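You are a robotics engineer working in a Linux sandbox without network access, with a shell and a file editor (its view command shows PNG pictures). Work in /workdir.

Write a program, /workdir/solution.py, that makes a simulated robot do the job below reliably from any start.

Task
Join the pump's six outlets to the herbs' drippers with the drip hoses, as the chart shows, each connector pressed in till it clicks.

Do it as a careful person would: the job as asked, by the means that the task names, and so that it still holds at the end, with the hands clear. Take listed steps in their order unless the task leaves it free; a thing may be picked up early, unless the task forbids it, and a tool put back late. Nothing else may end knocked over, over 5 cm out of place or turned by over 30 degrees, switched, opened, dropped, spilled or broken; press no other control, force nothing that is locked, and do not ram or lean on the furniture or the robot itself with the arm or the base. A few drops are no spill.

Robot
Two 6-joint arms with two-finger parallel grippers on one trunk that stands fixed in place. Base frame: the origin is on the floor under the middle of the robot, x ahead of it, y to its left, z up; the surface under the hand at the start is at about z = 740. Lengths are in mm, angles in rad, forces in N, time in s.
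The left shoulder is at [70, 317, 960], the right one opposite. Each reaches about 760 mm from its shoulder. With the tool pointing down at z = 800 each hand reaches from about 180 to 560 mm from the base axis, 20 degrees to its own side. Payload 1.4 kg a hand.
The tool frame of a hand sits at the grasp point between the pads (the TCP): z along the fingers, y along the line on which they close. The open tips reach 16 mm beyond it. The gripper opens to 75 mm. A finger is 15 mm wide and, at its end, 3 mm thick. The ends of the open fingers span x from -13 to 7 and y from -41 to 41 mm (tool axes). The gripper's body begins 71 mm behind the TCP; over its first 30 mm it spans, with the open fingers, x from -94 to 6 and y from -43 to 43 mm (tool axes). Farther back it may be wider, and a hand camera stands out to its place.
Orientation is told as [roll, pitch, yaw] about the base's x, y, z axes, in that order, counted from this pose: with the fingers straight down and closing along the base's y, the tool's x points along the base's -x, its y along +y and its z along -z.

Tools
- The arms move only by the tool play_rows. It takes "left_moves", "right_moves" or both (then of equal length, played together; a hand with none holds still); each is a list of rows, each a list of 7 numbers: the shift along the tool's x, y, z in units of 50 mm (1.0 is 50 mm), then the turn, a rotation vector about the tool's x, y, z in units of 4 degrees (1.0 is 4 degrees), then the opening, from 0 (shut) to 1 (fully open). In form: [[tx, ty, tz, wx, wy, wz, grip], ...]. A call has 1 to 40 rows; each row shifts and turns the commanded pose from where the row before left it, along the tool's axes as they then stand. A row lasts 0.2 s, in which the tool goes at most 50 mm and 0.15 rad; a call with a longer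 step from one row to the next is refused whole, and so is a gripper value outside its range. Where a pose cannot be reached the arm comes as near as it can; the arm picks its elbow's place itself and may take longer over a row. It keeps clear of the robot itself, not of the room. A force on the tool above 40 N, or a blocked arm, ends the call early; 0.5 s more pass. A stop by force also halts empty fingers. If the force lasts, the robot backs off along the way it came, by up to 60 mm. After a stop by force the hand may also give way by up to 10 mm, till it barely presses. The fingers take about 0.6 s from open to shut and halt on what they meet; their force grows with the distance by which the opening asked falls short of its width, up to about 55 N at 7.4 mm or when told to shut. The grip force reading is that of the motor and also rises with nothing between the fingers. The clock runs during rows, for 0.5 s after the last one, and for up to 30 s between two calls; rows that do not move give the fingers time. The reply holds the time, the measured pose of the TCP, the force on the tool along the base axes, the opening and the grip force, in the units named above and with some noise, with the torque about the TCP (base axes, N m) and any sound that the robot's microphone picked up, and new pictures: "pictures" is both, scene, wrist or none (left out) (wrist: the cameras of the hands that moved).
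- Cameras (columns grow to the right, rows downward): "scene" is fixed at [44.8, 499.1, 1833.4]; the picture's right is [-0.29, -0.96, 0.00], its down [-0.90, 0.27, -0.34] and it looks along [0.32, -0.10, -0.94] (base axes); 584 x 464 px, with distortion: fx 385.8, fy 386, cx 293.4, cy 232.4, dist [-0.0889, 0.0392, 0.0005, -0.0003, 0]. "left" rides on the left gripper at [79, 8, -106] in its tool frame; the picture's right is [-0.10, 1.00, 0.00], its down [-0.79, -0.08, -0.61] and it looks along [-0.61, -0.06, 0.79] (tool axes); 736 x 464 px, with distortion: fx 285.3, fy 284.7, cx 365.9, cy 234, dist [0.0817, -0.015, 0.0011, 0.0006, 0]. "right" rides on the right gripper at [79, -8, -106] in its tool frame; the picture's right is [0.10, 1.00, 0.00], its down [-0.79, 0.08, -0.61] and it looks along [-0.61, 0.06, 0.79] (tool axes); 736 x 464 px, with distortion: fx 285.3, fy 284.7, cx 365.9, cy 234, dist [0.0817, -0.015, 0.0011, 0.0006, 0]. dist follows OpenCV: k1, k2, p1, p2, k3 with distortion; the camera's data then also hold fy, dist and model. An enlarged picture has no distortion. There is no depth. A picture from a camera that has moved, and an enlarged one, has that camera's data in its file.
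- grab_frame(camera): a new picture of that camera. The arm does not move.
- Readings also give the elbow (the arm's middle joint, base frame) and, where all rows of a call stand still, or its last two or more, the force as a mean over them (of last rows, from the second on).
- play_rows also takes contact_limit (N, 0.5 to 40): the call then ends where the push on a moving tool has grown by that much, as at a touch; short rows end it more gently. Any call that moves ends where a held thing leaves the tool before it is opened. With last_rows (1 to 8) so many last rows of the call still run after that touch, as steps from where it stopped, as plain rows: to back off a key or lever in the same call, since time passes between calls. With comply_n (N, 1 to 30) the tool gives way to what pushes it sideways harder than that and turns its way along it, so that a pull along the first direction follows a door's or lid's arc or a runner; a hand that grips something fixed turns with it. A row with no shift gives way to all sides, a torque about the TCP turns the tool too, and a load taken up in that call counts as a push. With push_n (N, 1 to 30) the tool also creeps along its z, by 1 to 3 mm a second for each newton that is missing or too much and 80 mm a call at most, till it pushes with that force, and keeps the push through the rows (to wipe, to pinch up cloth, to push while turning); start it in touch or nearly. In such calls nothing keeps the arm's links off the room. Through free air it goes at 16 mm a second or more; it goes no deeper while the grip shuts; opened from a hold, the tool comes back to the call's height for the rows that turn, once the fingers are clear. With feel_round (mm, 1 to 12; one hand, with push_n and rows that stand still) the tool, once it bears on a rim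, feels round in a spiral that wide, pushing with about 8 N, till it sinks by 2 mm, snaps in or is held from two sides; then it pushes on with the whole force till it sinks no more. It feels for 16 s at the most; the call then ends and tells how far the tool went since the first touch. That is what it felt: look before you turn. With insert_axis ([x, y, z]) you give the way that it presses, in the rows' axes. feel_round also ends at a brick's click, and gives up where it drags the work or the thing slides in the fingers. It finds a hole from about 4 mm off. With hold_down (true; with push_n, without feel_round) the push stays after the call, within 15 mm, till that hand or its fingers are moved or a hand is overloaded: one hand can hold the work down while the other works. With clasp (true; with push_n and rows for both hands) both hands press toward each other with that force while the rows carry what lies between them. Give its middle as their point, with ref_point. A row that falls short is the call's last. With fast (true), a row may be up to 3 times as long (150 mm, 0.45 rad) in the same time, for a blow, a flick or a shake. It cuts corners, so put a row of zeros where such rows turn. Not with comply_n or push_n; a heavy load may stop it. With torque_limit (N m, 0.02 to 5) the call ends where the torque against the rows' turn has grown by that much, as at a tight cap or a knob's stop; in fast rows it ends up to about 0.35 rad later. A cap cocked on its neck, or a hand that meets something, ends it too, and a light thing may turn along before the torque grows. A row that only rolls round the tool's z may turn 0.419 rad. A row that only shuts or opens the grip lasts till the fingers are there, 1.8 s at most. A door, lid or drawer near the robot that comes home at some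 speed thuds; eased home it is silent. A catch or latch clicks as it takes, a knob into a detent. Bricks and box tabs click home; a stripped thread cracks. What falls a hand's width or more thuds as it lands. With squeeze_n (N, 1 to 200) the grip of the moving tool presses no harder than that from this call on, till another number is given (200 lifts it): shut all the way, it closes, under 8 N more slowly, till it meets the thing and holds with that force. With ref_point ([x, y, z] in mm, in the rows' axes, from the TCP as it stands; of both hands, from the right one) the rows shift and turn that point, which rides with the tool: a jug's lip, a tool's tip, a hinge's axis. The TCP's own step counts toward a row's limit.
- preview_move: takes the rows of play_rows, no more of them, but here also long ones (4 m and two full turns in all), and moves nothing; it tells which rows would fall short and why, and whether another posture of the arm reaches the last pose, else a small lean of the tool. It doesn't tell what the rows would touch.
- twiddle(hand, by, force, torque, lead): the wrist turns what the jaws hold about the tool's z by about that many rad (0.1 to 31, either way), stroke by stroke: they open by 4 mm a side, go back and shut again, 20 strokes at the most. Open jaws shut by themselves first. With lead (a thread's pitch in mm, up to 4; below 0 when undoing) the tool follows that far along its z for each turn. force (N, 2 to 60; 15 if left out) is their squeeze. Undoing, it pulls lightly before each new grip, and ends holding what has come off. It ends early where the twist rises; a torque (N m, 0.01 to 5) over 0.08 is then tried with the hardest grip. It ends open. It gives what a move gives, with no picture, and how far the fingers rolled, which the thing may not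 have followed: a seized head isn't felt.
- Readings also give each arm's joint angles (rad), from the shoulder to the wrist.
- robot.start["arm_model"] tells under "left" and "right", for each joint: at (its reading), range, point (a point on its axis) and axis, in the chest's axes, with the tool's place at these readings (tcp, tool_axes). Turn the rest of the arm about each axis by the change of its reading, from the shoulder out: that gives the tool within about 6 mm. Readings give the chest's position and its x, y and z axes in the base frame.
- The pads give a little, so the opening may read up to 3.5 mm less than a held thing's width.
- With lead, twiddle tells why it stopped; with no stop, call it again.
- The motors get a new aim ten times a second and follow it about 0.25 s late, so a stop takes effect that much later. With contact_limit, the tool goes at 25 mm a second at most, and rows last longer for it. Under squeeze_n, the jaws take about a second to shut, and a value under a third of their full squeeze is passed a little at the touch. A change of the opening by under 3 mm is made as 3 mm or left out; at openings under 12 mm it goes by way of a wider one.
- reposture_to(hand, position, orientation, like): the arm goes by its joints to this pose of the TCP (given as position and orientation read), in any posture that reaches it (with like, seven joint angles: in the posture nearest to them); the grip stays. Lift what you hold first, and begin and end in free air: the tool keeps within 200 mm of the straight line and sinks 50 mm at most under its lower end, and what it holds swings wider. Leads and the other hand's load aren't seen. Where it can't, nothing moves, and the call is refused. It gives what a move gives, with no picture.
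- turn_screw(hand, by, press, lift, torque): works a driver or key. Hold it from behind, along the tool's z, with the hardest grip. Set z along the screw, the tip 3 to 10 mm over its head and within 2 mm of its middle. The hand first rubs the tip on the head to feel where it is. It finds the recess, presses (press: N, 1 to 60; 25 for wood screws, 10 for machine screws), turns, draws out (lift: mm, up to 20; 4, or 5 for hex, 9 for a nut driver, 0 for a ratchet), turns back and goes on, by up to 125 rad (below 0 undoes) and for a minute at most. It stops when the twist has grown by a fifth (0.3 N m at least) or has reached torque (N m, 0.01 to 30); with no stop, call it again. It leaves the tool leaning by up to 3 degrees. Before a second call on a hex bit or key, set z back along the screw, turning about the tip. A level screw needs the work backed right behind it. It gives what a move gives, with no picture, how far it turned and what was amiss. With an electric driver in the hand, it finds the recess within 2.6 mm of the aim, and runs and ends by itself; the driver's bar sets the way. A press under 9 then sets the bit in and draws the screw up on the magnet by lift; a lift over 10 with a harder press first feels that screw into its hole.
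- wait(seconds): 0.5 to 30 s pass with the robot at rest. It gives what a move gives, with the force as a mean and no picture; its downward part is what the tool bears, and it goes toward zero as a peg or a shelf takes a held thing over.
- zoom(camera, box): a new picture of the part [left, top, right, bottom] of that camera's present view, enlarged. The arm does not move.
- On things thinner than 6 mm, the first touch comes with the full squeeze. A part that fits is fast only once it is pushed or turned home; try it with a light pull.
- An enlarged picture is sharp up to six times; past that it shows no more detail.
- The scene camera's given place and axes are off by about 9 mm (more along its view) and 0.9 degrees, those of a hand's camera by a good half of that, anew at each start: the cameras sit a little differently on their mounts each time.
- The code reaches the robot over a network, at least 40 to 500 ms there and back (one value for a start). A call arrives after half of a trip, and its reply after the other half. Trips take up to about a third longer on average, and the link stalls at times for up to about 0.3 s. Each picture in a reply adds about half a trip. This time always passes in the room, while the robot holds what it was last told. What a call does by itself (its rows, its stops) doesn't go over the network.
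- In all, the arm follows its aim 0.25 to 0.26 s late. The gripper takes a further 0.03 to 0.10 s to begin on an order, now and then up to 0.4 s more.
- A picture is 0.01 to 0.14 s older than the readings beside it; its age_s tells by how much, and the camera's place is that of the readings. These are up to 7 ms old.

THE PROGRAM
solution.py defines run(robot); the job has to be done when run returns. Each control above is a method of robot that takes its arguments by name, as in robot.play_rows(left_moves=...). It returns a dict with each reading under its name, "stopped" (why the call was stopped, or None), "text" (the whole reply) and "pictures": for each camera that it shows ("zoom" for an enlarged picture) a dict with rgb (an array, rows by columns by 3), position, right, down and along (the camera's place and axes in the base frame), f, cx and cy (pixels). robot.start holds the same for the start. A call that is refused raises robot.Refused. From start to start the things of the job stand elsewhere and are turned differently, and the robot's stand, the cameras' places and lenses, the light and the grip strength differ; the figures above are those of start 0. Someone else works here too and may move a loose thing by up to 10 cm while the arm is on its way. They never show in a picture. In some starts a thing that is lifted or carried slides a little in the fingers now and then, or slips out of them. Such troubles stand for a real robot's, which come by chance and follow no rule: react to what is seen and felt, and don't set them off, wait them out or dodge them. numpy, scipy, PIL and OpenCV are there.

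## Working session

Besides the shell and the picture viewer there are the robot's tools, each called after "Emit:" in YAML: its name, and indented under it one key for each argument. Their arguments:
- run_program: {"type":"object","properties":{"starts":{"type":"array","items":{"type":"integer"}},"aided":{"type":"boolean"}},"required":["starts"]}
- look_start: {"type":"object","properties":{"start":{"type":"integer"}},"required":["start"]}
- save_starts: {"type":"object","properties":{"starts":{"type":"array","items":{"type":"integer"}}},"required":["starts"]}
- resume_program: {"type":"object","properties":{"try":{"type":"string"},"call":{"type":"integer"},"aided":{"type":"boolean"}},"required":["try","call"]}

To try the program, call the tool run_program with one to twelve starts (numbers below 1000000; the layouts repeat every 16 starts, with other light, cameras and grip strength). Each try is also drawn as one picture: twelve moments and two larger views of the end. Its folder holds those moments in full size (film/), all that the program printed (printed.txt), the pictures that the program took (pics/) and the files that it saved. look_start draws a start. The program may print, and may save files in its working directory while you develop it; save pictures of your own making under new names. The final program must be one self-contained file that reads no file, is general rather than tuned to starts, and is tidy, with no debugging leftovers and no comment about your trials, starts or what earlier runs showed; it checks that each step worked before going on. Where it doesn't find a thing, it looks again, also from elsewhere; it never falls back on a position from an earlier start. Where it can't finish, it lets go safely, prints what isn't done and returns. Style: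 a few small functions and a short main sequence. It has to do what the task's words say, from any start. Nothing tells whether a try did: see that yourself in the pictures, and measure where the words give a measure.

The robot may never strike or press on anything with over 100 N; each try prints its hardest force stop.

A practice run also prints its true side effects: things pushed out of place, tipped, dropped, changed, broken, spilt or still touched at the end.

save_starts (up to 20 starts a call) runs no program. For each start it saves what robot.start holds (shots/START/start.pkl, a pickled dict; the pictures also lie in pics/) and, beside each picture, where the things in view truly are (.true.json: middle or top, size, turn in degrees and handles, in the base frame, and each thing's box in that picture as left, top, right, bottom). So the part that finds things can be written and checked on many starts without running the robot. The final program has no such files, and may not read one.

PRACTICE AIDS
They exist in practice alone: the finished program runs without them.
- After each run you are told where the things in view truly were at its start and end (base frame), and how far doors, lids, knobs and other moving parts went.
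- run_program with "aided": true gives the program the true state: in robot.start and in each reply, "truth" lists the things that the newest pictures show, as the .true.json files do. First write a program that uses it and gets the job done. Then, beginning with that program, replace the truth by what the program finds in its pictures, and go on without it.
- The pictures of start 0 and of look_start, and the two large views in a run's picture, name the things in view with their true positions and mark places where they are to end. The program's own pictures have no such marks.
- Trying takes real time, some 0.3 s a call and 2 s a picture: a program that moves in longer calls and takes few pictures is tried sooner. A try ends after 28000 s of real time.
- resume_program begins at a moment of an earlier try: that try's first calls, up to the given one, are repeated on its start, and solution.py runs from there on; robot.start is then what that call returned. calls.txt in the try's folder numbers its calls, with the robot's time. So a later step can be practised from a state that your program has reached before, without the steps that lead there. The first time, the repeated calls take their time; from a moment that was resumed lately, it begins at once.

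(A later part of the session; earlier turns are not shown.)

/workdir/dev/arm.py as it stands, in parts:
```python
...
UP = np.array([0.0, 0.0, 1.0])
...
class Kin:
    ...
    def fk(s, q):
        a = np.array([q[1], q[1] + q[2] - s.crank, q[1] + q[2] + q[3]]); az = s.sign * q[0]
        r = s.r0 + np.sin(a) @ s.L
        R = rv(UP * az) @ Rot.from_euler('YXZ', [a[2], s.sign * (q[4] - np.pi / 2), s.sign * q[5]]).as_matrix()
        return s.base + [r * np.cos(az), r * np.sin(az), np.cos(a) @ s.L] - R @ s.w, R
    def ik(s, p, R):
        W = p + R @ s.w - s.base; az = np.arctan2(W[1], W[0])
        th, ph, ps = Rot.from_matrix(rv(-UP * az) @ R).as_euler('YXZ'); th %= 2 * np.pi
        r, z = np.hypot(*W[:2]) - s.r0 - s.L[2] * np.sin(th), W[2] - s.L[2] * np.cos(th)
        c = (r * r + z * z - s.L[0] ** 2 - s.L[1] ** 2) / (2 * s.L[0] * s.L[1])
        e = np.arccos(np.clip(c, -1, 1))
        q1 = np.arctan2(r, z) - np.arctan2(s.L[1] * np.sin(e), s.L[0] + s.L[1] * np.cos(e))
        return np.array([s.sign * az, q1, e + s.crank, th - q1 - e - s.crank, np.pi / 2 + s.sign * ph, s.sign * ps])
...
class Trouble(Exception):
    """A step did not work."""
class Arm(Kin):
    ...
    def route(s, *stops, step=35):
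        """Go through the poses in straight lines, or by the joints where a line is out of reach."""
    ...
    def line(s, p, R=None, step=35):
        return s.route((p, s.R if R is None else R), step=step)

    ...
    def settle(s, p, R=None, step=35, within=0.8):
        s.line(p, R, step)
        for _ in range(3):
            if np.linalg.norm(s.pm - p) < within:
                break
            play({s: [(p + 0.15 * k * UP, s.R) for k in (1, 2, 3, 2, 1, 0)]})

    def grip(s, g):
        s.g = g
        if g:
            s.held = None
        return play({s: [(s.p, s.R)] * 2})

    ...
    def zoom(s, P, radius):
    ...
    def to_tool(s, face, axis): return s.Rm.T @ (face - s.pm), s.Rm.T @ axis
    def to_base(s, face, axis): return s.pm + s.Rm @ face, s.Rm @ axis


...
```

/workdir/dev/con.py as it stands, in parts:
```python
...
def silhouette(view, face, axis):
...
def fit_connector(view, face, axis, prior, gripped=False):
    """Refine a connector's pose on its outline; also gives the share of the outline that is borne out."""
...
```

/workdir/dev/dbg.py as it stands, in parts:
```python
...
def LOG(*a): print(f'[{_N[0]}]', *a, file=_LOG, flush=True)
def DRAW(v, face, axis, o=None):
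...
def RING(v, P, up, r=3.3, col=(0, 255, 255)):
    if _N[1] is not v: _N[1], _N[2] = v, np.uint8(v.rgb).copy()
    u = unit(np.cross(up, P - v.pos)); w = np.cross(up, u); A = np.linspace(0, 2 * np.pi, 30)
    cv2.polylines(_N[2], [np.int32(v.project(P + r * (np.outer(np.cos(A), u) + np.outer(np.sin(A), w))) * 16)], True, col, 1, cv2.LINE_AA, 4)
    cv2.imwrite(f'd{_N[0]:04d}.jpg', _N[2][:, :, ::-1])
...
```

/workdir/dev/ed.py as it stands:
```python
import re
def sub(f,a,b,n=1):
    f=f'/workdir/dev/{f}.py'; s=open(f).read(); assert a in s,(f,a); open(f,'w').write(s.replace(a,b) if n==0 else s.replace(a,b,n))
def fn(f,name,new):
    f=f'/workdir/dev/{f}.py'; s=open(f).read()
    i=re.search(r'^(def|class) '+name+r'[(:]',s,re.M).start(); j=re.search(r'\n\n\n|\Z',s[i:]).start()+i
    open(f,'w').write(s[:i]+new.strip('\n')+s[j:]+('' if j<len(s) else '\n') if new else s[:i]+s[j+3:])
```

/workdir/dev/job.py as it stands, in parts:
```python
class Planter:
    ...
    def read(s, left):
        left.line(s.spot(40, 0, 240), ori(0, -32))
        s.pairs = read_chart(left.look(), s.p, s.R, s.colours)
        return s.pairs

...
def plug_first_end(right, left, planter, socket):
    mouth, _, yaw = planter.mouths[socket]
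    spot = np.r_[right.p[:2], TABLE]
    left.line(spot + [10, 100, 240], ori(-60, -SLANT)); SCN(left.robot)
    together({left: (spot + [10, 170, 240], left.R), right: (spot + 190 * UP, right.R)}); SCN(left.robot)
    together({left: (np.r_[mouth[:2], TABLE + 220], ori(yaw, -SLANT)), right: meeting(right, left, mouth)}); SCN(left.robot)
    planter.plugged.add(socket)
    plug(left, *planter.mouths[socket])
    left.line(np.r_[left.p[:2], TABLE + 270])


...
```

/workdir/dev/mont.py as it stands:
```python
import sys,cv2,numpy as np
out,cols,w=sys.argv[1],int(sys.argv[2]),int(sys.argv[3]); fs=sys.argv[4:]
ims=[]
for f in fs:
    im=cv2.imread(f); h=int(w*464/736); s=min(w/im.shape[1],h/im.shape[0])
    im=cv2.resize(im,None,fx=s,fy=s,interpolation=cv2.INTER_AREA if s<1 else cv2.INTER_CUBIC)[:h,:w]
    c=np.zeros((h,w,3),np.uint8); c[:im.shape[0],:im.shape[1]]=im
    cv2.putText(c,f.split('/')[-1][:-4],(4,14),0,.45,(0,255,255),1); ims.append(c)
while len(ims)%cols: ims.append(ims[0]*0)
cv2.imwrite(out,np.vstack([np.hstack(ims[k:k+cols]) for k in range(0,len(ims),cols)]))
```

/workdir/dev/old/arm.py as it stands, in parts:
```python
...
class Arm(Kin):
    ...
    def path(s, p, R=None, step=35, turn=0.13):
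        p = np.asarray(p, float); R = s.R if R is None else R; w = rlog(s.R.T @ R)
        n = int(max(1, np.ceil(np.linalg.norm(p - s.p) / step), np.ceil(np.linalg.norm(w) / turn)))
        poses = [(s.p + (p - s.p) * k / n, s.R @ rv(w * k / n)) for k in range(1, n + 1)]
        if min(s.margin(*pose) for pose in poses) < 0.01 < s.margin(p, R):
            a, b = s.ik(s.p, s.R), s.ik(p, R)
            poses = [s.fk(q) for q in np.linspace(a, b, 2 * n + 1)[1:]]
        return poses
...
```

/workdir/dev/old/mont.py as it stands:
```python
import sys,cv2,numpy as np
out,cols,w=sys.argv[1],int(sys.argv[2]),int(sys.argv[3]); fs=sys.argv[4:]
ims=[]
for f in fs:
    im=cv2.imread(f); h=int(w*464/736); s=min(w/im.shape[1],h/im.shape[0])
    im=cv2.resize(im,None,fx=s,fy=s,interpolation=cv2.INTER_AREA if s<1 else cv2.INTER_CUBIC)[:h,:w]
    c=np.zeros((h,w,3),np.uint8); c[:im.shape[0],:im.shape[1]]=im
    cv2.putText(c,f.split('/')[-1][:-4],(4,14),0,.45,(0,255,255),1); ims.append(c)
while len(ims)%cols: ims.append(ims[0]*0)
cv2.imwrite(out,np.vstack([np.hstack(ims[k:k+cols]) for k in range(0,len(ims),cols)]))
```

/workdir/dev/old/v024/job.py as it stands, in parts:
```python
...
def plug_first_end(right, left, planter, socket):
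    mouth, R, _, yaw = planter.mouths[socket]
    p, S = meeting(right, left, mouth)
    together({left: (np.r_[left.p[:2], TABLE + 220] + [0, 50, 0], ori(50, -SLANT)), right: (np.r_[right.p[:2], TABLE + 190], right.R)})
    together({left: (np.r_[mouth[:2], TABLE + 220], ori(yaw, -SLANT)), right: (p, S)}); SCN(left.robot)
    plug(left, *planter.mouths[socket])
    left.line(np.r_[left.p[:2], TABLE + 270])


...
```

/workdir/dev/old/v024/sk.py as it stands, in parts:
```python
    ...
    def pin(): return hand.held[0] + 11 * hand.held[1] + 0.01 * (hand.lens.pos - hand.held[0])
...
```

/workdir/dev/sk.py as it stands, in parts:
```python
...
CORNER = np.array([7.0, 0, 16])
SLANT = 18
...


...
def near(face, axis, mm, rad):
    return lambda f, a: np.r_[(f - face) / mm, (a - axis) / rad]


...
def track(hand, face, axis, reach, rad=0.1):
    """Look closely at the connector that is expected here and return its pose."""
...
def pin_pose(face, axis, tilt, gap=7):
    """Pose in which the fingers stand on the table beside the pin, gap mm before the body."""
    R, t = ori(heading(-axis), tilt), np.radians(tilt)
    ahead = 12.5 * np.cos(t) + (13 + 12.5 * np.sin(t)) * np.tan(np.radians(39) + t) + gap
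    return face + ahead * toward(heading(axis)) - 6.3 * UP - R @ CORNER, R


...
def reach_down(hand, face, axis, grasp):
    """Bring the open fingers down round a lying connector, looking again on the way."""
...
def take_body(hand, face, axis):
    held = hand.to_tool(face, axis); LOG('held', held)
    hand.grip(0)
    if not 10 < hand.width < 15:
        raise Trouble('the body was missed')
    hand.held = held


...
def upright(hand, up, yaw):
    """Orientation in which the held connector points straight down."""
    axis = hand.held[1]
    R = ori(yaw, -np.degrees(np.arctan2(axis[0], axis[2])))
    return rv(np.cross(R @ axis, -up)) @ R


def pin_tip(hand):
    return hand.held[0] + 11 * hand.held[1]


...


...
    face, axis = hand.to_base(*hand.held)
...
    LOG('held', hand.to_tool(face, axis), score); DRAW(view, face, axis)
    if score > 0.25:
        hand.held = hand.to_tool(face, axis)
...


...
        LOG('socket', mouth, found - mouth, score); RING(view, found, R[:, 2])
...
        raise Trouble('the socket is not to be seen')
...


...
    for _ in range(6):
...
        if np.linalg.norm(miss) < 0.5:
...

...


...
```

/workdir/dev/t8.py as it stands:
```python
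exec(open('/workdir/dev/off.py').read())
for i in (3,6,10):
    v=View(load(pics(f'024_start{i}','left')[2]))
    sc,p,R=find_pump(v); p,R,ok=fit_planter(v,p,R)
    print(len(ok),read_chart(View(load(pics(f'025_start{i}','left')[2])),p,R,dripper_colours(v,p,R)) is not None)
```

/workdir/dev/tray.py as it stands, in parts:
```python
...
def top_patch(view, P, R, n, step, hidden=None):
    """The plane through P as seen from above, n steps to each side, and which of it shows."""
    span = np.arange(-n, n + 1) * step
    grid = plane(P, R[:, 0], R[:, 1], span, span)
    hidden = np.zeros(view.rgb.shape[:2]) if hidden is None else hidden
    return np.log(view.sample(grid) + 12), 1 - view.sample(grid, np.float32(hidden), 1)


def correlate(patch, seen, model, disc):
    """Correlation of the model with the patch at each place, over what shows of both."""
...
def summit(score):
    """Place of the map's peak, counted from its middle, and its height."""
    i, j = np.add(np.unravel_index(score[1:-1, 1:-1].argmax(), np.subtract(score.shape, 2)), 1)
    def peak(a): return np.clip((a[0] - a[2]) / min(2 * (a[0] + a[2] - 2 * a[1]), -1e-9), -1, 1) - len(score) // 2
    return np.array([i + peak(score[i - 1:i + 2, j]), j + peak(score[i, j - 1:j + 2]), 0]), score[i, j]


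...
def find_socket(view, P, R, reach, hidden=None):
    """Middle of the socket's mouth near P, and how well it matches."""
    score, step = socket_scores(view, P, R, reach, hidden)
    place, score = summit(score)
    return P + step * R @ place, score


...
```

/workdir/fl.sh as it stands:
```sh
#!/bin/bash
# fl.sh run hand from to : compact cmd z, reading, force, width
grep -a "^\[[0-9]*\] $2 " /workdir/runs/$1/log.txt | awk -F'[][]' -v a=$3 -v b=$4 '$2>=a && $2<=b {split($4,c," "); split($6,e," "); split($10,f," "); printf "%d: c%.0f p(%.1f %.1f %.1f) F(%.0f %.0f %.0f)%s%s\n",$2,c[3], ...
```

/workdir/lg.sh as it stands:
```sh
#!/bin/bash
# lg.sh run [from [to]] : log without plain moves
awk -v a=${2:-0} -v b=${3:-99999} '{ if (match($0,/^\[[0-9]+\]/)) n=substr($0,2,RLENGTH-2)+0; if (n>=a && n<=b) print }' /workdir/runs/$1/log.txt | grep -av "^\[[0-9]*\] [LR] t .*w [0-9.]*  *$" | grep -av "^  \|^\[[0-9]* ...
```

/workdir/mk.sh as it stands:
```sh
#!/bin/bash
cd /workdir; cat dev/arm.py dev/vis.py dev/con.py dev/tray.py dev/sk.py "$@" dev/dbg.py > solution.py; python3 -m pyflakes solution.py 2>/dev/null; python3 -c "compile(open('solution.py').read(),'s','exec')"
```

View /workdir/tmp/m.jpg

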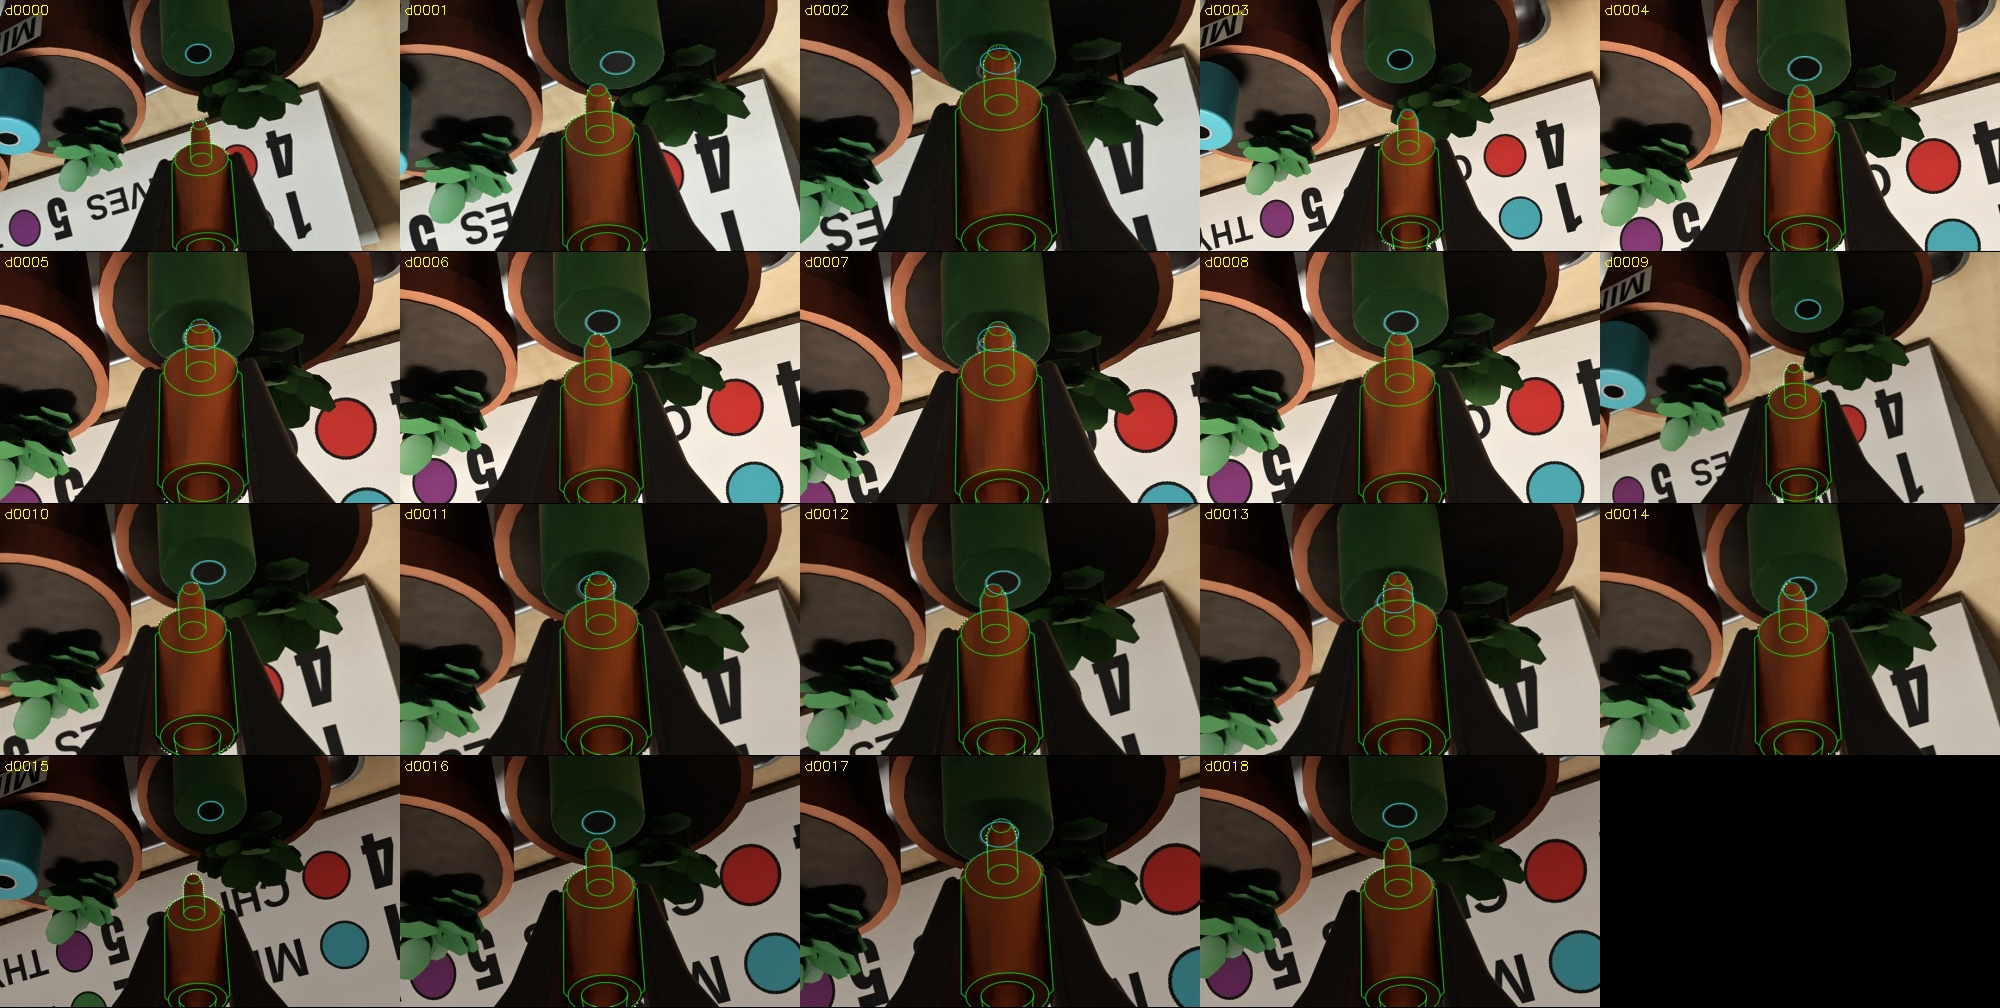

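```bash
cd /workdir && python3 - <<'EOF'
import sys; sys.path.insert(0,'/workdir/dev')
from ed import *
s=open('/workdir/dev/sk.py').read()
s=s[:s.index('def press(')]+'''def pin_tip(hand):
    return hand.held[0] + 11 * hand.held[1]


def pin_offset(hand, mouth):
    return hand.pm + hand.Rm @ pin_tip(hand) - mouth


def sight(hand, mouth, slides=(0,)):
    """See how the connector sits in the fingers; gives the picture and what the connector hides in it."""
    face, axis = hand.to_base(*hand.held)
    view = hand.zoom((face - 10 * axis + mouth) / 2, 13 + 0.4 * np.linalg.norm(face - 10 * axis - mouth))
    face, axis, score = max((fit_connector(view, face + d * axis, axis, near(face + d * axis, axis, 2, 0.02), True) for d in slides), key=lambda fit: fit[2])
    LOG('held', hand.to_tool(face, axis), score); DRAW(view, face, axis)
    if score > 0.25:
        hand.held = hand.to_tool(face, axis)
    return view, cv2.dilate(silhouette(view, *hand.to_base(*hand.held)), np.ones((7, 7)))


def hover(hand, mouth, R, yaw):
    """Bring the pin over the socket; gives the mouth's place and how the socket looks."""
    looks = None
    for height in (22, 7):
        turn = upright(hand, R[:, 2], yaw)
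        hand.line(mouth + height * R[:, 2] - turn @ pin_tip(hand), turn, step=height)
        view, hidden = sight(hand, mouth, (0, -4, 4, 8, 12))
        found, score = find_socket(view, mouth, R, 6, hidden)
        LOG('socket', mouth, found - mouth, score); RING(view, found, R[:, 2])
        if score > 0.68:
            mouth, looks = found, top_patch(view, found, R, 50, 0.2, hidden)
    if looks is None:
        raise Trouble('the socket is not to be seen')
    return mouth, looks


def centre(hand, mouth, up):
    hand.line(mouth + 1.5 * up - hand.R @ pin_tip(hand), step=2)
    for _ in range(6):
        off = pin_offset(hand, mouth)
        miss = off - up * (up @ off)
        if np.linalg.norm(miss) < 0.5:
            break
        hand.line(hand.p - 0.35 * miss + up * np.clip(1.2 - up @ off, -0.3, 0.6))
    LOG('poke from', pin_offset(hand, mouth), hand.force)


def press(hand, mouth, up):
    """Push the pin straight down, firmly once it is in the hole, till it clicks; then take the load off."""
    def height(q):
        p, R = hand.fk(q)
        return up @ (p + R @ pin_tip(hand))
    q, rest, stroke, load = hand.ik(hand.p, hand.R), hand.force @ up + 1, 0, 0
    give = GIVE * [(height(q + dq) - height(q)) / 1e-4 for dq in 1e-4 * np.eye(6)]
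    def push(stroke, load):
        p, R = hand.fk(q - load * give)
        hand.line(p + up * (height(q) - height(q - load * give) - stroke), R, step=3)
        return max(0, hand.force @ up - rest)
    while 'snap' not in hand.heard and stroke < 42 and load < (31 if up @ pin_offset(hand, mouth) + load / 5 < -3.5 else 10):
        stroke += 2.5
        load = push(stroke, load + np.clip(load - 3, -load, 2))
    LOG('poke to', pin_offset(hand, mouth), hand.force, hand.heard)
    push(stroke - 0.55 * load, 0)
    LOG('poke rest', pin_offset(hand, mouth), hand.force)


def plug(hand, mouth, R, yaw):
    """Press the held connector into the socket till it clicks, and let go of it."""
    up, hand.heard = R[:, 2], ''
    mouth, looks = hover(hand, mouth, R, yaw)
    centre(hand, mouth, up)
    for _ in range(10):
        press(hand, mouth, up)
        if 'snap' in hand.heard:
            hand.grip(22)
            hand.line(hand.p + 50 * up, step=15); hand.zoom(mouth + 15 * up, 60)
            return
        if up @ pin_offset(hand, mouth) < -5:
            held = hand.held; hand.zoom(mouth + 15 * up, 25)
            hand.grip(20); hand.zoom(mouth + 15 * up, 25)
            take_body(hand, *hand.to_base(*held))
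            continue
        view, hidden = sight(hand, mouth)
        miss = pin_offset(hand, mouth)
        place, score = summit(correlate(*top_patch(view, mouth + miss, R, 85, 0.2, hidden), *looks))
        LOG('poke missed', miss, 0.2 * place, score); RING(view, mouth + miss + 0.2 * R @ place, up)
        if score > 0.5:
            mouth = mouth + 0.8 * (miss + 0.2 * R @ place)
        hand.line(hand.p + 5 * up, step=2)
        centre(hand, mouth, up)
    raise Trouble('the connector did not click')
'''
s=s.replace('SLANT = 18\n','SLANT = 18\nGIVE = 1e-6 * np.array([3.6, 3.6, 4.2, 50, 50, 50])\n')
open('/workdir/dev/sk.py','w').write(s)
sub('job',"    mouth, R, _, yaw = planter.mouths[socket]\n    right.line","    mouth, _, yaw = planter.mouths[socket]\n    right.line")
EOF
./mk.sh dev/job.py; python3 dev/t8.py; ./lg.sh 026_start9 113 140 | cut -c1-150; ./fl.sh 026_start9 R 122 136; python3 dev/mont.py tmp/m.jpg 3 620 $(ls runs/026_start9/d0*.jpg | awk -F'd0' '$2+0>=120 && $2+0<=135') $(ls runs/026_start6/pics/*zoom.png | tail -16 | head -3)
```

```text
chart 0.46019542 [0.01 0.02 0.05 0.04 0.08 0.03] [1 0 4 2 5 3]
12 True
chart 0.43494543 [0.   0.03 0.06 0.08 0.06 0.03] [1 0 4 2 5 3]
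12 True
chart 0.30225277 [0.01 0.04 0.03 0.03 0.04 0.04] [1 0 4 2 5 3]
12 True
[113] fit [337.51 -25.25 916.45] [-0.37 -0.65 -0.67] moved [ 1.15 1.21 -0.34] 0.71
[113] held (([ 1.13, -0.69, 19.56]), ([0.33, 0. , 0.95]))
[122] seen (([379.46, 39.47, 761.13]), ([ 0.28, -0.96, 0.01])) 1.1767508337303478 0.0067245546
[124] fit [383.41 48.02 749.47] [ 0.27 -0.96 -0.03] moved [ 3.95 8.55 -11.66] 0.91
[126] fit [377.46 47.24 749.53] [ 0.27 -0.96 -0.03] moved [-5.95 -0.78 0.06] 0.84
[131] fit [374.99 49.88 749.85] [ 0.3 -0.95 -0.02] moved [-2.47 2.64 0.32] 0.6
[135] TROUBLE the pin was missed join>take_second_end>pick_pin
123: c842 p(388.6 17.5 844.3) F(-4 -2 1) w 26.2 	125: c778 p(392.3 28.3 782.0) F(-1 -2 2) w 26.2 	127: c760 p(386.1 27.3 763.3) F(2 -1 9) w 16.1 
128: c760 p(385.7 27.8 763.6) F(1 -2 7) w 16.2 	129: c760 p(385.7 27.8 763.7) F(2 -2 6) w 16.2 	130: c760 p(385.8 27.5 763.6) F(1 -2 7) w 16.2 
132: c761 p(385.4 27.9 764.0) F(-1 -4 6) w 16.2 	133: c761 p(386.3 29.0 763.9) F(-0 -2 4) w 8.4 	134: c761 p(385.4 31.1 763.5) F(-0 -6 8) w 8.3 
135: c761 p(386.6 32.5 763.4) F(4 -4 7) w 0.0 		
```

View /workdir/tmp/m.jpg

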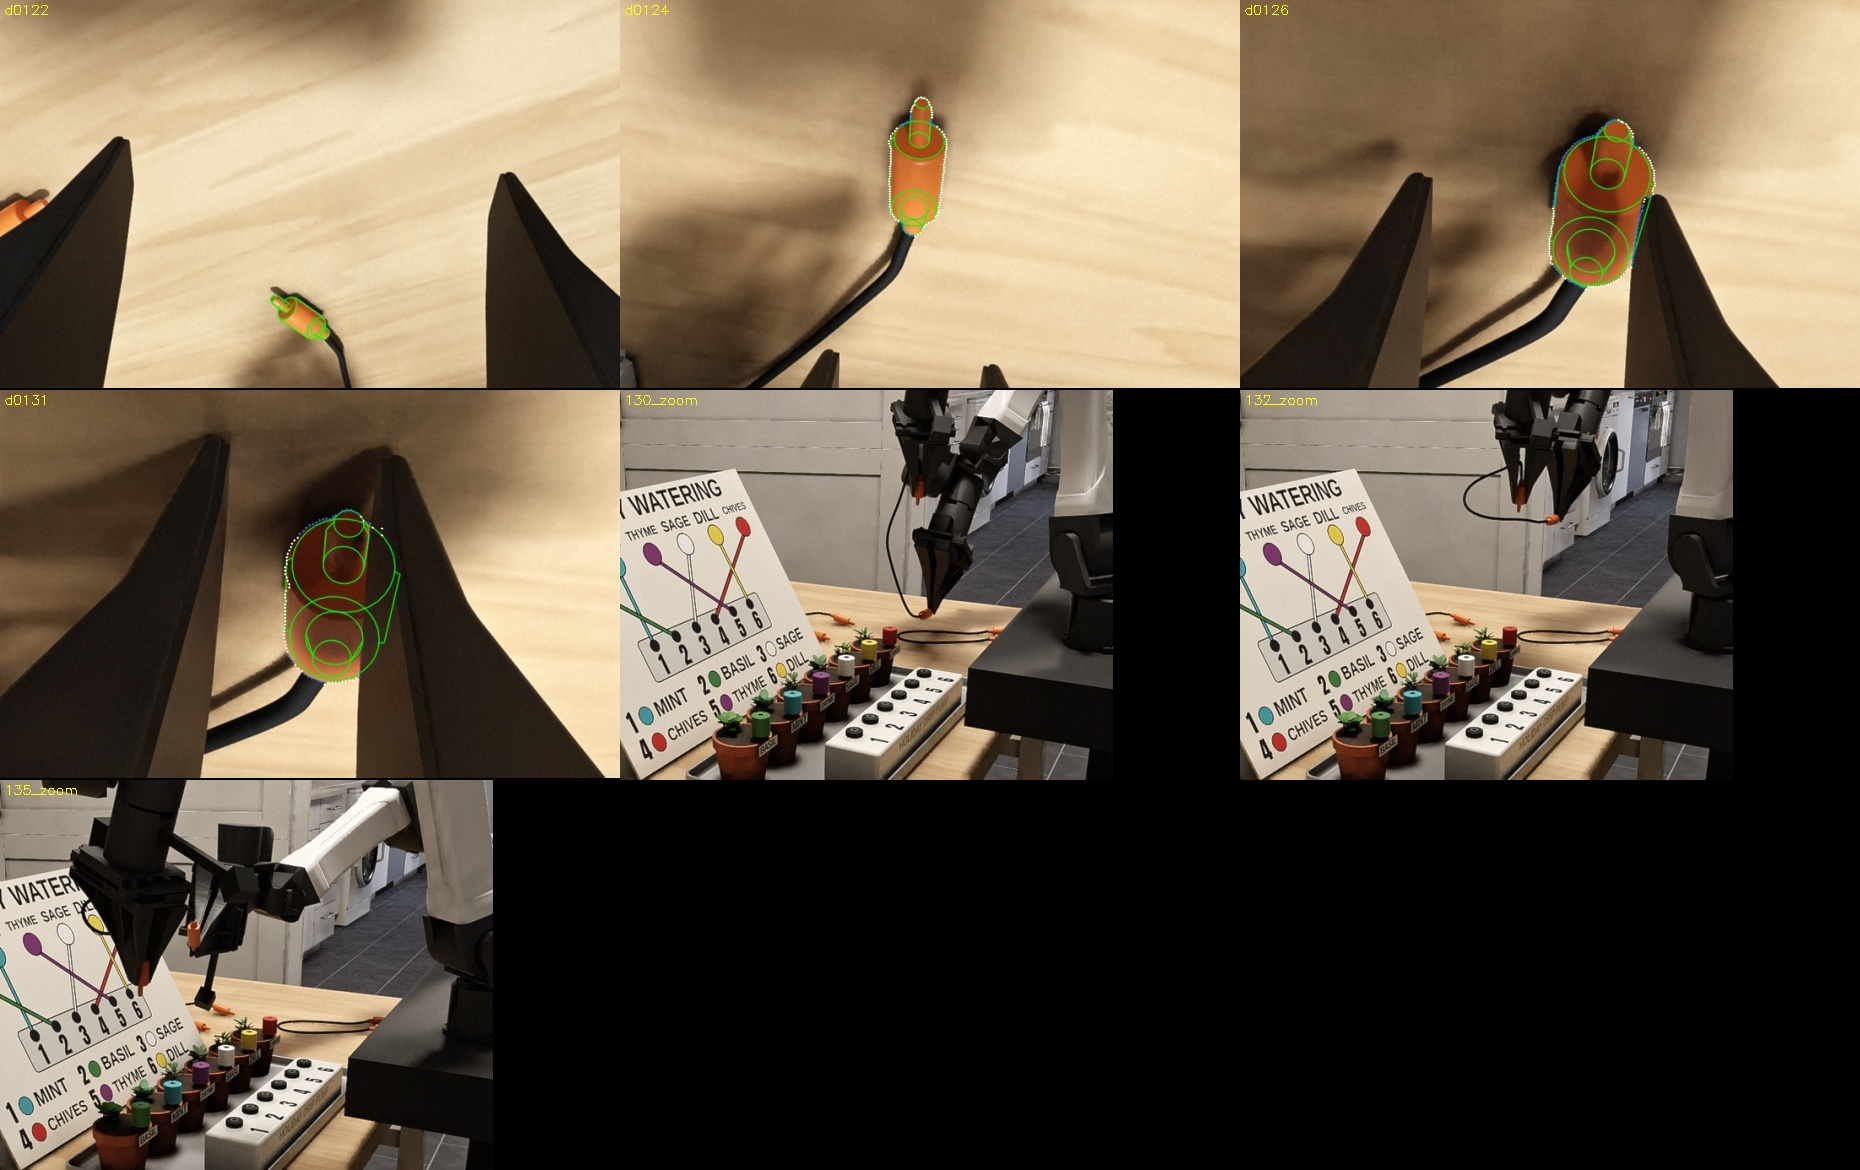

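```bash
cd /workdir && python3 - <<'EOF'
import sys; sys.path.insert(0,'/workdir/dev')
from ed import *
fn('sk','pick_pin','''
def touch_down(hand, p, R):
    """Lower the fingertips onto the table; gives the hand's height there."""
    hand.line(p, R, step=8)
    for _ in range(4):
        if hand.force[2] < 4.5:
            hand.line(hand.p - 2 * UP)
    return hand.pm[2]


def pick_pin(hand, face, axis, tilt):
    """Pick up a lying connector by its pin."""
    def skim(gap, height=2):
        p, R = pin_pose(face, axis, tilt, gap)
        return np.r_[p[:2], floor + height], R
    hand.g = 26
    face, axis = reach_down(hand, face, axis, lambda f, a: pin_pose(f, a, tilt))
    hand.g = 20
    floor = touch_down(hand, *pin_pose(face, axis, tilt))
    hand.line(*skim(7), step=2)
    face, axis = track(hand, face, axis, 5)
    for gap in (7, 11):
        hand.settle(*skim(gap), step=2, within=2)
        hand.grip(9)
        if hand.width < 10.5:
            break
        hand.grip(16)
    hand.route(skim(gap - 8), skim(gap - 8, -1), step=1.5)
    hand.grip(0)
    if not 2.6 < hand.width < 5.5:
        raise Trouble('the pin was missed')
    hand.held = hand.to_tool(face, axis); LOG('pin held', hand.held)
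    hand.line(hand.p + 40 * UP, step=15)
''')
EOF
./mk.sh dev/job.py
```

```text
(no output)
```

Emit:
run_program:
  starts: [3,6,10,9]

```text
start 3: the program ran to its end; ended at 171 s after 131 calls; force stops 0; side effects: dp hose1 a is still touched; dp hose1 b is still touched; dp hose1 is still touched; picture: runs/027_start3/film.png
truly, at the start (base frame, mm): drip hose middle [426.0, -112.0, 742.0]; hose connector middle [342.0, -157.0, 747.0], turned 104.0 degrees; hose connector middle [331.0, -118.0, 747.0], turned -72.0 degrees; drip hose middle [427.0, 619.0, 744.0]; hose connector middle [386.0, 705.0, 747.0], turned 11.0 degrees; hose connector middle [424.0, 715.0, 747.0], turned 15.0 degrees; drip hose middle [482.0, 613.0, 742.0]; hose connector middle [460.0, 706.0, 747.0], turned -2.0 degrees; hose connector middle [500.0, 706.0, 747.0], turned -177.0 degrees; drip hose middle [556.0, 624.0, 742.0]; hose connector middle [534.0, 716.0, 747.0], turned -1.0 degrees; hose connector middle [574.0, 717.0, 747.0], turned -176.0 degrees; drip hose middle [547.0, 64.0, 745.0]; hose connector middle [475.0, 3.0, 747.0], turned -60.0 degrees; hose connector middle [454.0, 37.0, 747.0], turned 123.0 degrees; drip hose middle [590.0, -178.0, 742.0]
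truly, at the end (base frame, mm): drip hose middle [465.0, 365.0, 908.0]; hose connector middle [415.0, 454.0, 836.0], turned -9.0 degrees; hose connector middle [460.0, 230.0, 921.0], turned 33.0 degrees; drip hose middle [427.0, 619.0, 744.0]; hose connector middle [386.0, 705.0, 747.0], turned 11.0 degrees; hose connector middle [424.0, 715.0, 747.0], turned 15.0 degrees; drip hose middle [482.0, 613.0, 742.0]; hose connector middle [460.0, 706.0, 747.0], turned -2.0 degrees; hose connector middle [500.0, 706.0, 747.0], turned -177.0 degrees; drip hose middle [556.0, 624.0, 742.0]; hose connector middle [534.0, 716.0, 747.0], turned -1.0 degrees; hose connector middle [574.0, 717.0, 747.0], turned -176.0 degrees; drip hose middle [547.0, 64.0, 745.0]; hose connector middle [475.0, 3.0, 747.0], turned -60.0 degrees; hose connector middle [454.0, 37.0, 747.0], turned 123.0 degrees; drip hose middle [590.0, -178.0, 742.0]
<run_path>.Trouble: the left hand fell short

start 6: the program ran to its end; ended at 529 s after 354 calls; force stops 0; side effects: none; picture: runs/027_start6/film.png
truly, at the start (base frame, mm): drip hose middle [323.0, -15.0, 742.0]; hose connector middle [240.0, -62.0, 747.0], turned 105.0 degrees; hose connector middle [228.0, -24.0, 747.0], turned -70.0 degrees; drip hose middle [303.0, 720.0, 742.0]; hose connector middle [278.0, 812.0, 747.0], turned 1.0 degrees; hose connector middle [318.0, 814.0, 747.0], turned -174.0 degrees; drip hose middle [382.0, 723.0, 743.0]; hose connector middle [358.0, 815.0, 747.0], turned -1.0 degrees; hose connector middle [398.0, 817.0, 747.0], turned -168.0 degrees; drip hose middle [436.0, 726.0, 743.0]; hose connector middle [442.0, 821.0, 747.0], turned 163.0 degrees; hose connector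 middle [480.0, 810.0, 747.0], turned 168.0 degrees; drip hose middle [460.0, 132.0, 742.0]; hose connector middle [379.0, 82.0, 747.0], turned 107.0 degrees; hose connector middle [365.0, 120.0, 747.0], turned -68.0 degrees; drip hose middle [412.0, -69.0, 742.0]
truly, at the end (base frame, mm): drip hose middle [323.0, -15.0, 743.0]; hose connector middle [240.0, -62.0, 747.0], turned 79.0 degrees; hose connector middle [228.0, -24.0, 747.0], turned -46.0 degrees; drip hose middle [303.0, 720.0, 742.0]; hose connector middle [278.0, 812.0, 747.0], turned 1.0 degrees; hose connector middle [318.0, 814.0, 747.0], turned -174.0 degrees; drip hose middle [382.0, 723.0, 743.0]; hose connector middle [358.0, 815.0, 747.0], turned -1.0 degrees; hose connector middle [398.0, 817.0, 747.0], turned -168.0 degrees; drip hose middle [436.0, 726.0, 743.0]; hose connector middle [442.0, 821.0, 747.0], turned 163.0 degrees; hose connector middle [480.0, 810.0, 747.0], turned 168.0 degrees; drip hose middle [336.0, 494.0, 853.0]; hose connector middle [330.0, 558.0, 833.0], turned -18.0 degrees; hose connector middle [255.0, 456.0, 807.0], turned -5.0 degrees; drip hose middle [336.0, 472.0, 847.0]

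start 10: the program ran to its end; ended at 488 s after 437 calls; force stops 0; side effects: dp hose6 a is still touched; dp hose6 is still touched; picture: runs/027_start10/film.png
truly, at the start (base frame, mm): drip hose middle [367.0, -82.0, 745.0]; hose connector middle [276.0, -115.0, 747.0], turned 93.0 degrees; hose connector middle [273.0, -75.0, 747.0], turned 95.0 degrees; drip hose middle [356.0, 638.0, 742.0]; hose connector middle [320.0, 727.0, 747.0], turned 8.0 degrees; hose connector middle [360.0, 734.0, 747.0], turned -167.0 degrees; drip hose middle [430.0, 661.0, 742.0]; hose connector middle [405.0, 753.0, 747.0], turned 1.0 degrees; hose connector middle [445.0, 755.0, 747.0], turned -174.0 degrees; drip hose middle [507.0, 677.0, 742.0]; hose connector middle [487.0, 771.0, 747.0], turned -2.0 degrees; hose connector middle [527.0, 771.0, 747.0], turned -177.0 degrees; drip hose middle [410.0, -57.0, 743.0]; hose connector middle [322.0, -18.0, 747.0], turned 50.0 degrees; hose connector middle [346.0, 14.0, 747.0], turned -125.0 degrees; drip hose middle [469.0, -134.0, 743.0]
truly, at the end (base frame, mm): drip hose middle [575.0, -48.0, 745.0]; hose connector middle [497.0, -99.0, 750.0], turned 41.0 degrees; hose connector middle [479.0, -59.0, 747.0], turned -75.0 degrees; drip hose middle [356.0, 638.0, 742.0]; hose connector middle [320.0, 727.0, 747.0], turned 8.0 degrees; hose connector middle [360.0, 734.0, 747.0], turned -167.0 degrees; drip hose middle [430.0, 661.0, 742.0]; hose connector middle [405.0, 753.0, 747.0], turned 1.0 degrees; hose connector middle [445.0, 755.0, 747.0], turned -174.0 degrees; drip hose middle [507.0, 677.0, 742.0]; hose connector middle [487.0, 771.0, 747.0], turned -2.0 degrees; hose connector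 middle [527.0, 771.0, 747.0], turned -177.0 degrees; drip hose middle [396.0, 390.0, 854.0]; hose connector middle [389.0, 454.0, 833.0], turned -18.0 degrees; hose connector middle [316.0, 351.0, 807.0], turned -6.0 degrees; drip hose middle [386.0, 364.0, 850.0]
<run_path>.Trouble: the connector did not click

start 9: the program ran to its end; ended at 378 s after 211 calls; force stops 0; side effects: dp hose6 a is still touched; picture: runs/027_start9/film.png
truly, at the start (base frame, mm): drip hose middle [402.0, -16.0, 742.0]; hose connector middle [308.0, -35.0, 747.0], turned 87.0 degrees; hose connector middle [308.0, 5.0, 747.0], turned -88.0 degrees; drip hose middle [289.0, 717.0, 742.0]; hose connector middle [265.0, 809.0, 747.0], turned 0.0 degrees; hose connector middle [305.0, 811.0, 747.0], turned -175.0 degrees; drip hose middle [351.0, 725.0, 742.0]; hose connector middle [340.0, 820.0, 747.0], turned -8.0 degrees; hose connector middle [380.0, 816.0, 747.0], turned 177.0 degrees; drip hose middle [448.0, 715.0, 742.0]; hose connector middle [430.0, 809.0, 747.0], turned -3.0 degrees; hose connector middle [470.0, 808.0, 747.0], turned -179.0 degrees; drip hose middle [456.0, 39.0, 742.0]; hose connector middle [363.0, 61.0, 747.0], turned 63.0 degrees; hose connector middle [380.0, 97.0, 747.0], turned -113.0 degrees; drip hose middle [319.0, -90.0, 742.0]
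truly, at the end (base frame, mm): drip hose middle [556.0, -93.0, 743.0]; hose connector middle [476.0, -143.0, 748.0], turned 58.0 degrees; hose connector middle [455.0, -90.0, 747.0], turned 82.0 degrees; drip hose middle [289.0, 717.0, 742.0]; hose connector middle [265.0, 809.0, 747.0], turned 0.0 degrees; hose connector middle [305.0, 811.0, 747.0], turned -175.0 degrees; drip hose middle [351.0, 725.0, 742.0]; hose connector middle [340.0, 820.0, 747.0], turned -8.0 degrees; hose connector middle [380.0, 816.0, 747.0], turned 177.0 degrees; drip hose middle [448.0, 715.0, 742.0]; hose connector middle [430.0, 809.0, 747.0], turned -3.0 degrees; hose connector middle [470.0, 808.0, 747.0], turned -179.0 degrees; drip hose middle [565.0, -95.0, 747.0]; hose connector middle [475.0, -126.0, 749.0], turned 45.0 degrees; hose connector middle [468.0, -74.0, 748.0], turned 25.0 degrees; drip hose middle [406.0, 150.0, 788.0]
```

```bash
cd /workdir; for s in 3 6 9 10; do echo == $s; ./lg.sh 027_start$s | grep -a "poke [tmr]\|TROUBLE\|pop\|JOINED\|short\|reach\|heard" | grep -av "'heard: snap'" | cut -c1-170; done
```

```text
== 3
[108] poke to [ 0.09 0.45 -4.33] [-0.9 0.2 11.1] 
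[109] poke rest [ 0.73 0.13 -3.42] [-1.2 -1.1 0.9]
[110] poke missed [ 0.91 0.28 -3.21] [ 3.75 -3.22 0. ] 0.7693879863686705
[130] TROUBLE the left hand fell short join>plug_first_end>plug>press>push>line>route>play
<run_path>.Trouble: the left hand fell short
== 6
[129] poke to [ -0.87 -2.03 -15.53] [-1.4 -1.1 25.3] snap
[130] poke rest [ 1.36 0.5 -11.81] [2.3 2.5 3.8]
[164] poke to [-0.61 -1.61 -3.72] [-2.2 -0.3 11.7] 
[165] poke rest [-0.05 0.29 0.79] [ 1.6 2.6 -1.2]
[166] poke missed [-0.1 -0.34 1.24] [-1.15 0.18 0. ] 0.9861534610227719
[174] poke to [-0.75 -0.76 -4.34] [-2.8 -2.2 15.7] 
[175] poke rest [ 1.05 0.47 -1.02] [ 0. 0.5 -0.3]
[176] poke missed [ 0.49 0.45 -0.88] [0.17 0.18 0. ] 0.9907780069816342
[184] poke to [-1.4 -1.42 -3.49] [-2.6 -0.7 12. ] 
[185] poke rest [-1.03 -0.65 -0.39] [ 0.2 1.4 -0.6]
[186] poke missed [-1.21 -1.01 0.15] [1.36 1.02 0. ] 0.9909540059129509
[201] poke to [ 1.13 -0.68 -13.75] [ 0.8 1.7 16.6] snap
[202] poke rest [ 1.92 1.04 -12.24] [ 0.1 0.3 -7.3]
[209] JOINED 1 6
[276] poke to [-1.44 -0.62 -4.37] [-0.4 1.7 16.1] 
[277] poke rest [ 0.74 -0.38 -2.06] [-2.2 -1.8 -0.2]
[278] poke missed [ 0.57 -0.72 -1.66] [0.79 0.16 0. ] 0.8829082402588332
[296] poke to [ -3.93 -3.9 -17.29] [-2. 0.8 37.7] 
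[297] poke rest [ 0.63 0.6 -9.8 ] [-0.7 -0.6 0.3]
[304] poke to [ 0.02 -0.9 -13.04] [-0.7 -0.1 14. ] snap
[305] poke rest [ 0.61 -0.14 -11.94] [0.3 1.4 1.6]
[346] poke to [ -0.54 -0.01 -12.75] [ 0.4 -0.4 21.3] snap
[347] poke rest [ -1.54 1.17 -10.25] [ 3.2 1.6 -10.4]
[354] JOINED 0 7
== 9
[128] TROUBLE the second end does not lie free join>take_second_end
[151] TROUBLE the pin was missed join>fetch>pick_pin
[206] TROUBLE the pin was missed join>take_second_end>pick_pin
[210] R t 376.7 23 cmd [ 310.1 -340.3 1040. ] err [116.3 395.9 -95.9] [ -6.3 -5. 123.8] F [ 0.7 0.6 -2.2] w 26.0 ['right hand: row 4 (row 4: joint 4 at its end (1 is at t
[210] TROUBLE the right hand fell short put_back>park>route>play
== 10
[171] poke to [ -1.35 -1.31 -12.53] [ 0.1 0.1 16.1] snap
[172] poke rest [ 0.07 -0.34 -11.21] [0.8 0.6 6.1]
[209] poke to [ -4.27 -0.76 -17.58] [-1. 0.3 24.9] snap
[210] poke rest [ 1.56 1.45 -11.66] [ 4.9 1.1 -5.6]
[217] JOINED 1 6
[294] poke to [ -0.61 -0.94 -13.8 ] [ 0.1 0. 17.5] snap
[295] poke rest [ 0.88 -1.19 -11.59] [2.7 1.9 0.4]
[327] poke to [-0.86 0.14 -0.11] [-4.4 -1. 22.1] 
[328] poke rest [-1.24 -0.82 5.66] [ 0.9 -0.1 -1.9]
[329] poke missed [-0.92 -0.26 5.58] [-5.24 1.62 0. ] 0.8981461157233314
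[338] poke to [-0.17 0.56 -3.87] [-1.1 -0.3 15.4] 
[339] poke rest [ 0.45 0.58 -1.26] [1.2 0.5 0. ]
[340] poke missed [-0.14 0.26 -1.53] [ 0.9 -0.17 0. ] 0.9200032505854464
[345] poke to [-0.44 -0.59 -2.96] [-2.7 -0.6 14.4] 
[346] poke rest [-0.3 -0.18 0.83] [ 0.5 -0.2 -0.5]
[347] poke missed [-0.12 0.07 1.02] [-1.06 0.2 0. ] 0.8988852072353454
[355] poke to [-0.52 -0.17 -3.72] [-4.4 -0.8 19.1] 
[356] poke rest [-0.4 0.99 1.6 ] [ 0.4 -0.7 -0.3]
[357] poke missed [-0.56 0.71 1.42] [-1.71 0.02 0. ] 0.8768620482388821
[366] poke to [ 0.04 -0.08 -4.61] [-0.8 -0.4 14.1] 
[367] poke rest [ 0.66 0.27 -0.74] [-0.2 0.7 -0.3]
[368] poke missed [ 0.47 0.51 -0.37] [ 0.43 -1.37 0. ] 0.9060355330976645
[377] poke to [ 0.55 -0.28 -3.9 ] [-3. 0.6 14.2] 
[378] poke rest [-0.07 1.03 0.99] [ 0.4 -0.4 -0.6]
[379] poke missed [0.06 0.94 1. ] [-1.22 -0.16 0. ] 0.8850206582730127
[390] poke to [-0. 0.58 -4.49] [-3.8 -1.3 12.9] 
[391] poke rest [-0. 0.38 0.31] [ 1.4 0.6 -0.7]
[392] poke missed [-0.17 0.1 0.44] [-0.47 -0.48 0. ] 0.86764113799527
[404] poke to [ 0.57 -0.05 -5.21] [-0.9 0.5 14.4] 
[405] poke rest [ 1.13 0.82 -2.09] [-1.2 -0.3 0.4]
[406] poke missed [ 1.19 0.64 -2.22] [ 1.08 -1.3 0. ] 0.9097757134999905
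[416] poke to [-0.61 -0.64 -3.84] [-4.4 0.3 18.3] 
[417] poke rest [ 0.65 -0.02 0.97] [-0.1 -0.2 -1.5]
[418] poke missed [0.82 0.67 1.19] [-1.38 -0.62 0. ] 0.8877274826769234
[427] poke to [-0.22 0.79 -3.68] [-2.3 -0.9 13. ] 
[428] poke rest [-0.02 0.79 -0.38] [ 1.2 0.3 -2. ]
[429] poke missed [-0.48 0.86 -0.39] [ 0.87 -0.31 0. ] 0.9032331268176955
[436] TROUBLE the connector did not click join>plug_second_end>plug
```

```bash
cd /workdir; ./fl.sh 027_start3 L 113 130;  ./fl.sh 027_start10 L 320 347; python3 dev/mont.py tmp/m.jpg 4 480 runs/027_start3/d0110.jpg $(ls runs/027_start10/d0*.jpg | awk -F'd0' '$2+0>=316 && $2+0<=395') runs/027_start6/d0{166,176}.jpg $(ls runs/027_start6/pics/*zoom.png | tail -1)
```

```text
113: c848 p(413.6 447.9 846.8) F(-2 -1 -1) w 12.7 	114: c848 p(414.0 448.0 847.1) F(-0 -1 -1) w 12.7 	115: c848 p(415.0 448.6 847.3) F(-2 -0 0) w 12.7 
116: c848 p(415.4 448.4 848.1) F(-1 -0 -0) w 12.7 	117: c848 p(414.0 448.8 847.2) F(1 0 0) w 12.7 	118: c846 p(414.6 448.9 845.6) F(0 0 1) w 12.7 
119: c843 p(414.2 449.2 843.9) F(1 -0 2) w 12.7 	120: c841 p(414.5 449.4 842.9) F(-1 0 4) w 12.7 	121: c838 p(413.8 449.1 840.4) F(0 0 7) w 12.7 
122: c836 p(413.6 448.5 839.8) F(-0 -1 8) w 12.7 	123: c834 p(414.0 448.5 838.5) F(-2 1 11) w 12.7 	124: c831 p(413.7 448.4 837.6) F(-1 0 14) w 12.7 
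125: c829 p(413.1 448.8 836.8) F(-1 -1 17) w 12.7 	126: c826 p(412.9 448.3 836.5) F(2 1 20) w 12.7 	127: c824 p(412.2 448.5 835.5) F(-2 0 24) w 12.7 
128: c821 p(410.6 446.8 833.1) F(0 1 26) w 12.7 	129: c819 p(409.2 448.0 830.7) F(-0 0 26) w 12.7 	130: c816 p(409.3 447.3 830.0) F(-2 -0 30) w 12.7 
320: c834 p(309.8 392.3 835.1) F(-1 -1 0) w 12.8 	322: c826 p(313.8 390.8 828.5) F(-1 -1 1) w 12.8 	323: c826 p(313.7 390.7 828.3) F(0 -0 1) w 12.8 
324: c826 p(313.2 391.0 827.8) F(0 -0 1) w 12.8 	325: c823 p(313.5 390.8 825.6) F(-0 0 7) w 12.8 	326: c820 p(312.7 391.3 825.4) F(-0 -0 7) w 12.8 
327: c818 p(312.6 391.2 824.6) F(-4 -1 22) w 12.8 	328: c829 p(312.4 390.3 830.4) F(1 -0 -2) w 12.8 	330: c834 p(311.7 390.8 835.0) F(0 0 -1) w 12.8 
331: c830 p(306.8 390.8 831.0) F(0 1 0) w 12.8 	332: c830 p(307.3 390.9 830.8) F(0 -1 1) w 12.8 	333: c830 p(308.0 391.0 830.5) F(-0 0 0) w 12.8 
334: c830 p(308.3 392.2 830.5) F(-0 -1 1) w 12.8 	335: c827 p(309.0 392.5 828.7) F(-0 -0 0) w 12.8 	336: c825 p(309.2 392.9 825.8) F(-2 -2 1) w 12.8 
337: c822 p(309.3 392.4 825.5) F(-1 -0 12) w 12.8 	338: c819 p(308.3 392.3 825.1) F(-1 -0 15) w 12.8 	339: c827 p(308.9 392.4 827.7) F(1 0 0) w 12.8 
341: c832 p(309.0 392.4 833.1) F(0 1 -3) w 12.8 	342: c830 p(308.9 392.2 831.3) F(-1 0 1) w 12.8 	343: c827 p(308.5 391.8 828.7) F(1 0 2) w 12.8 
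344: c825 p(309.4 392.0 825.8) F(-1 -1 3) w 12.8 	345: c822 p(309.2 391.6 825.1) F(-3 -1 14) w 12.8 	346: c829 p(309.4 392.0 828.9) F(0 -0 -0) w 12.8 
```

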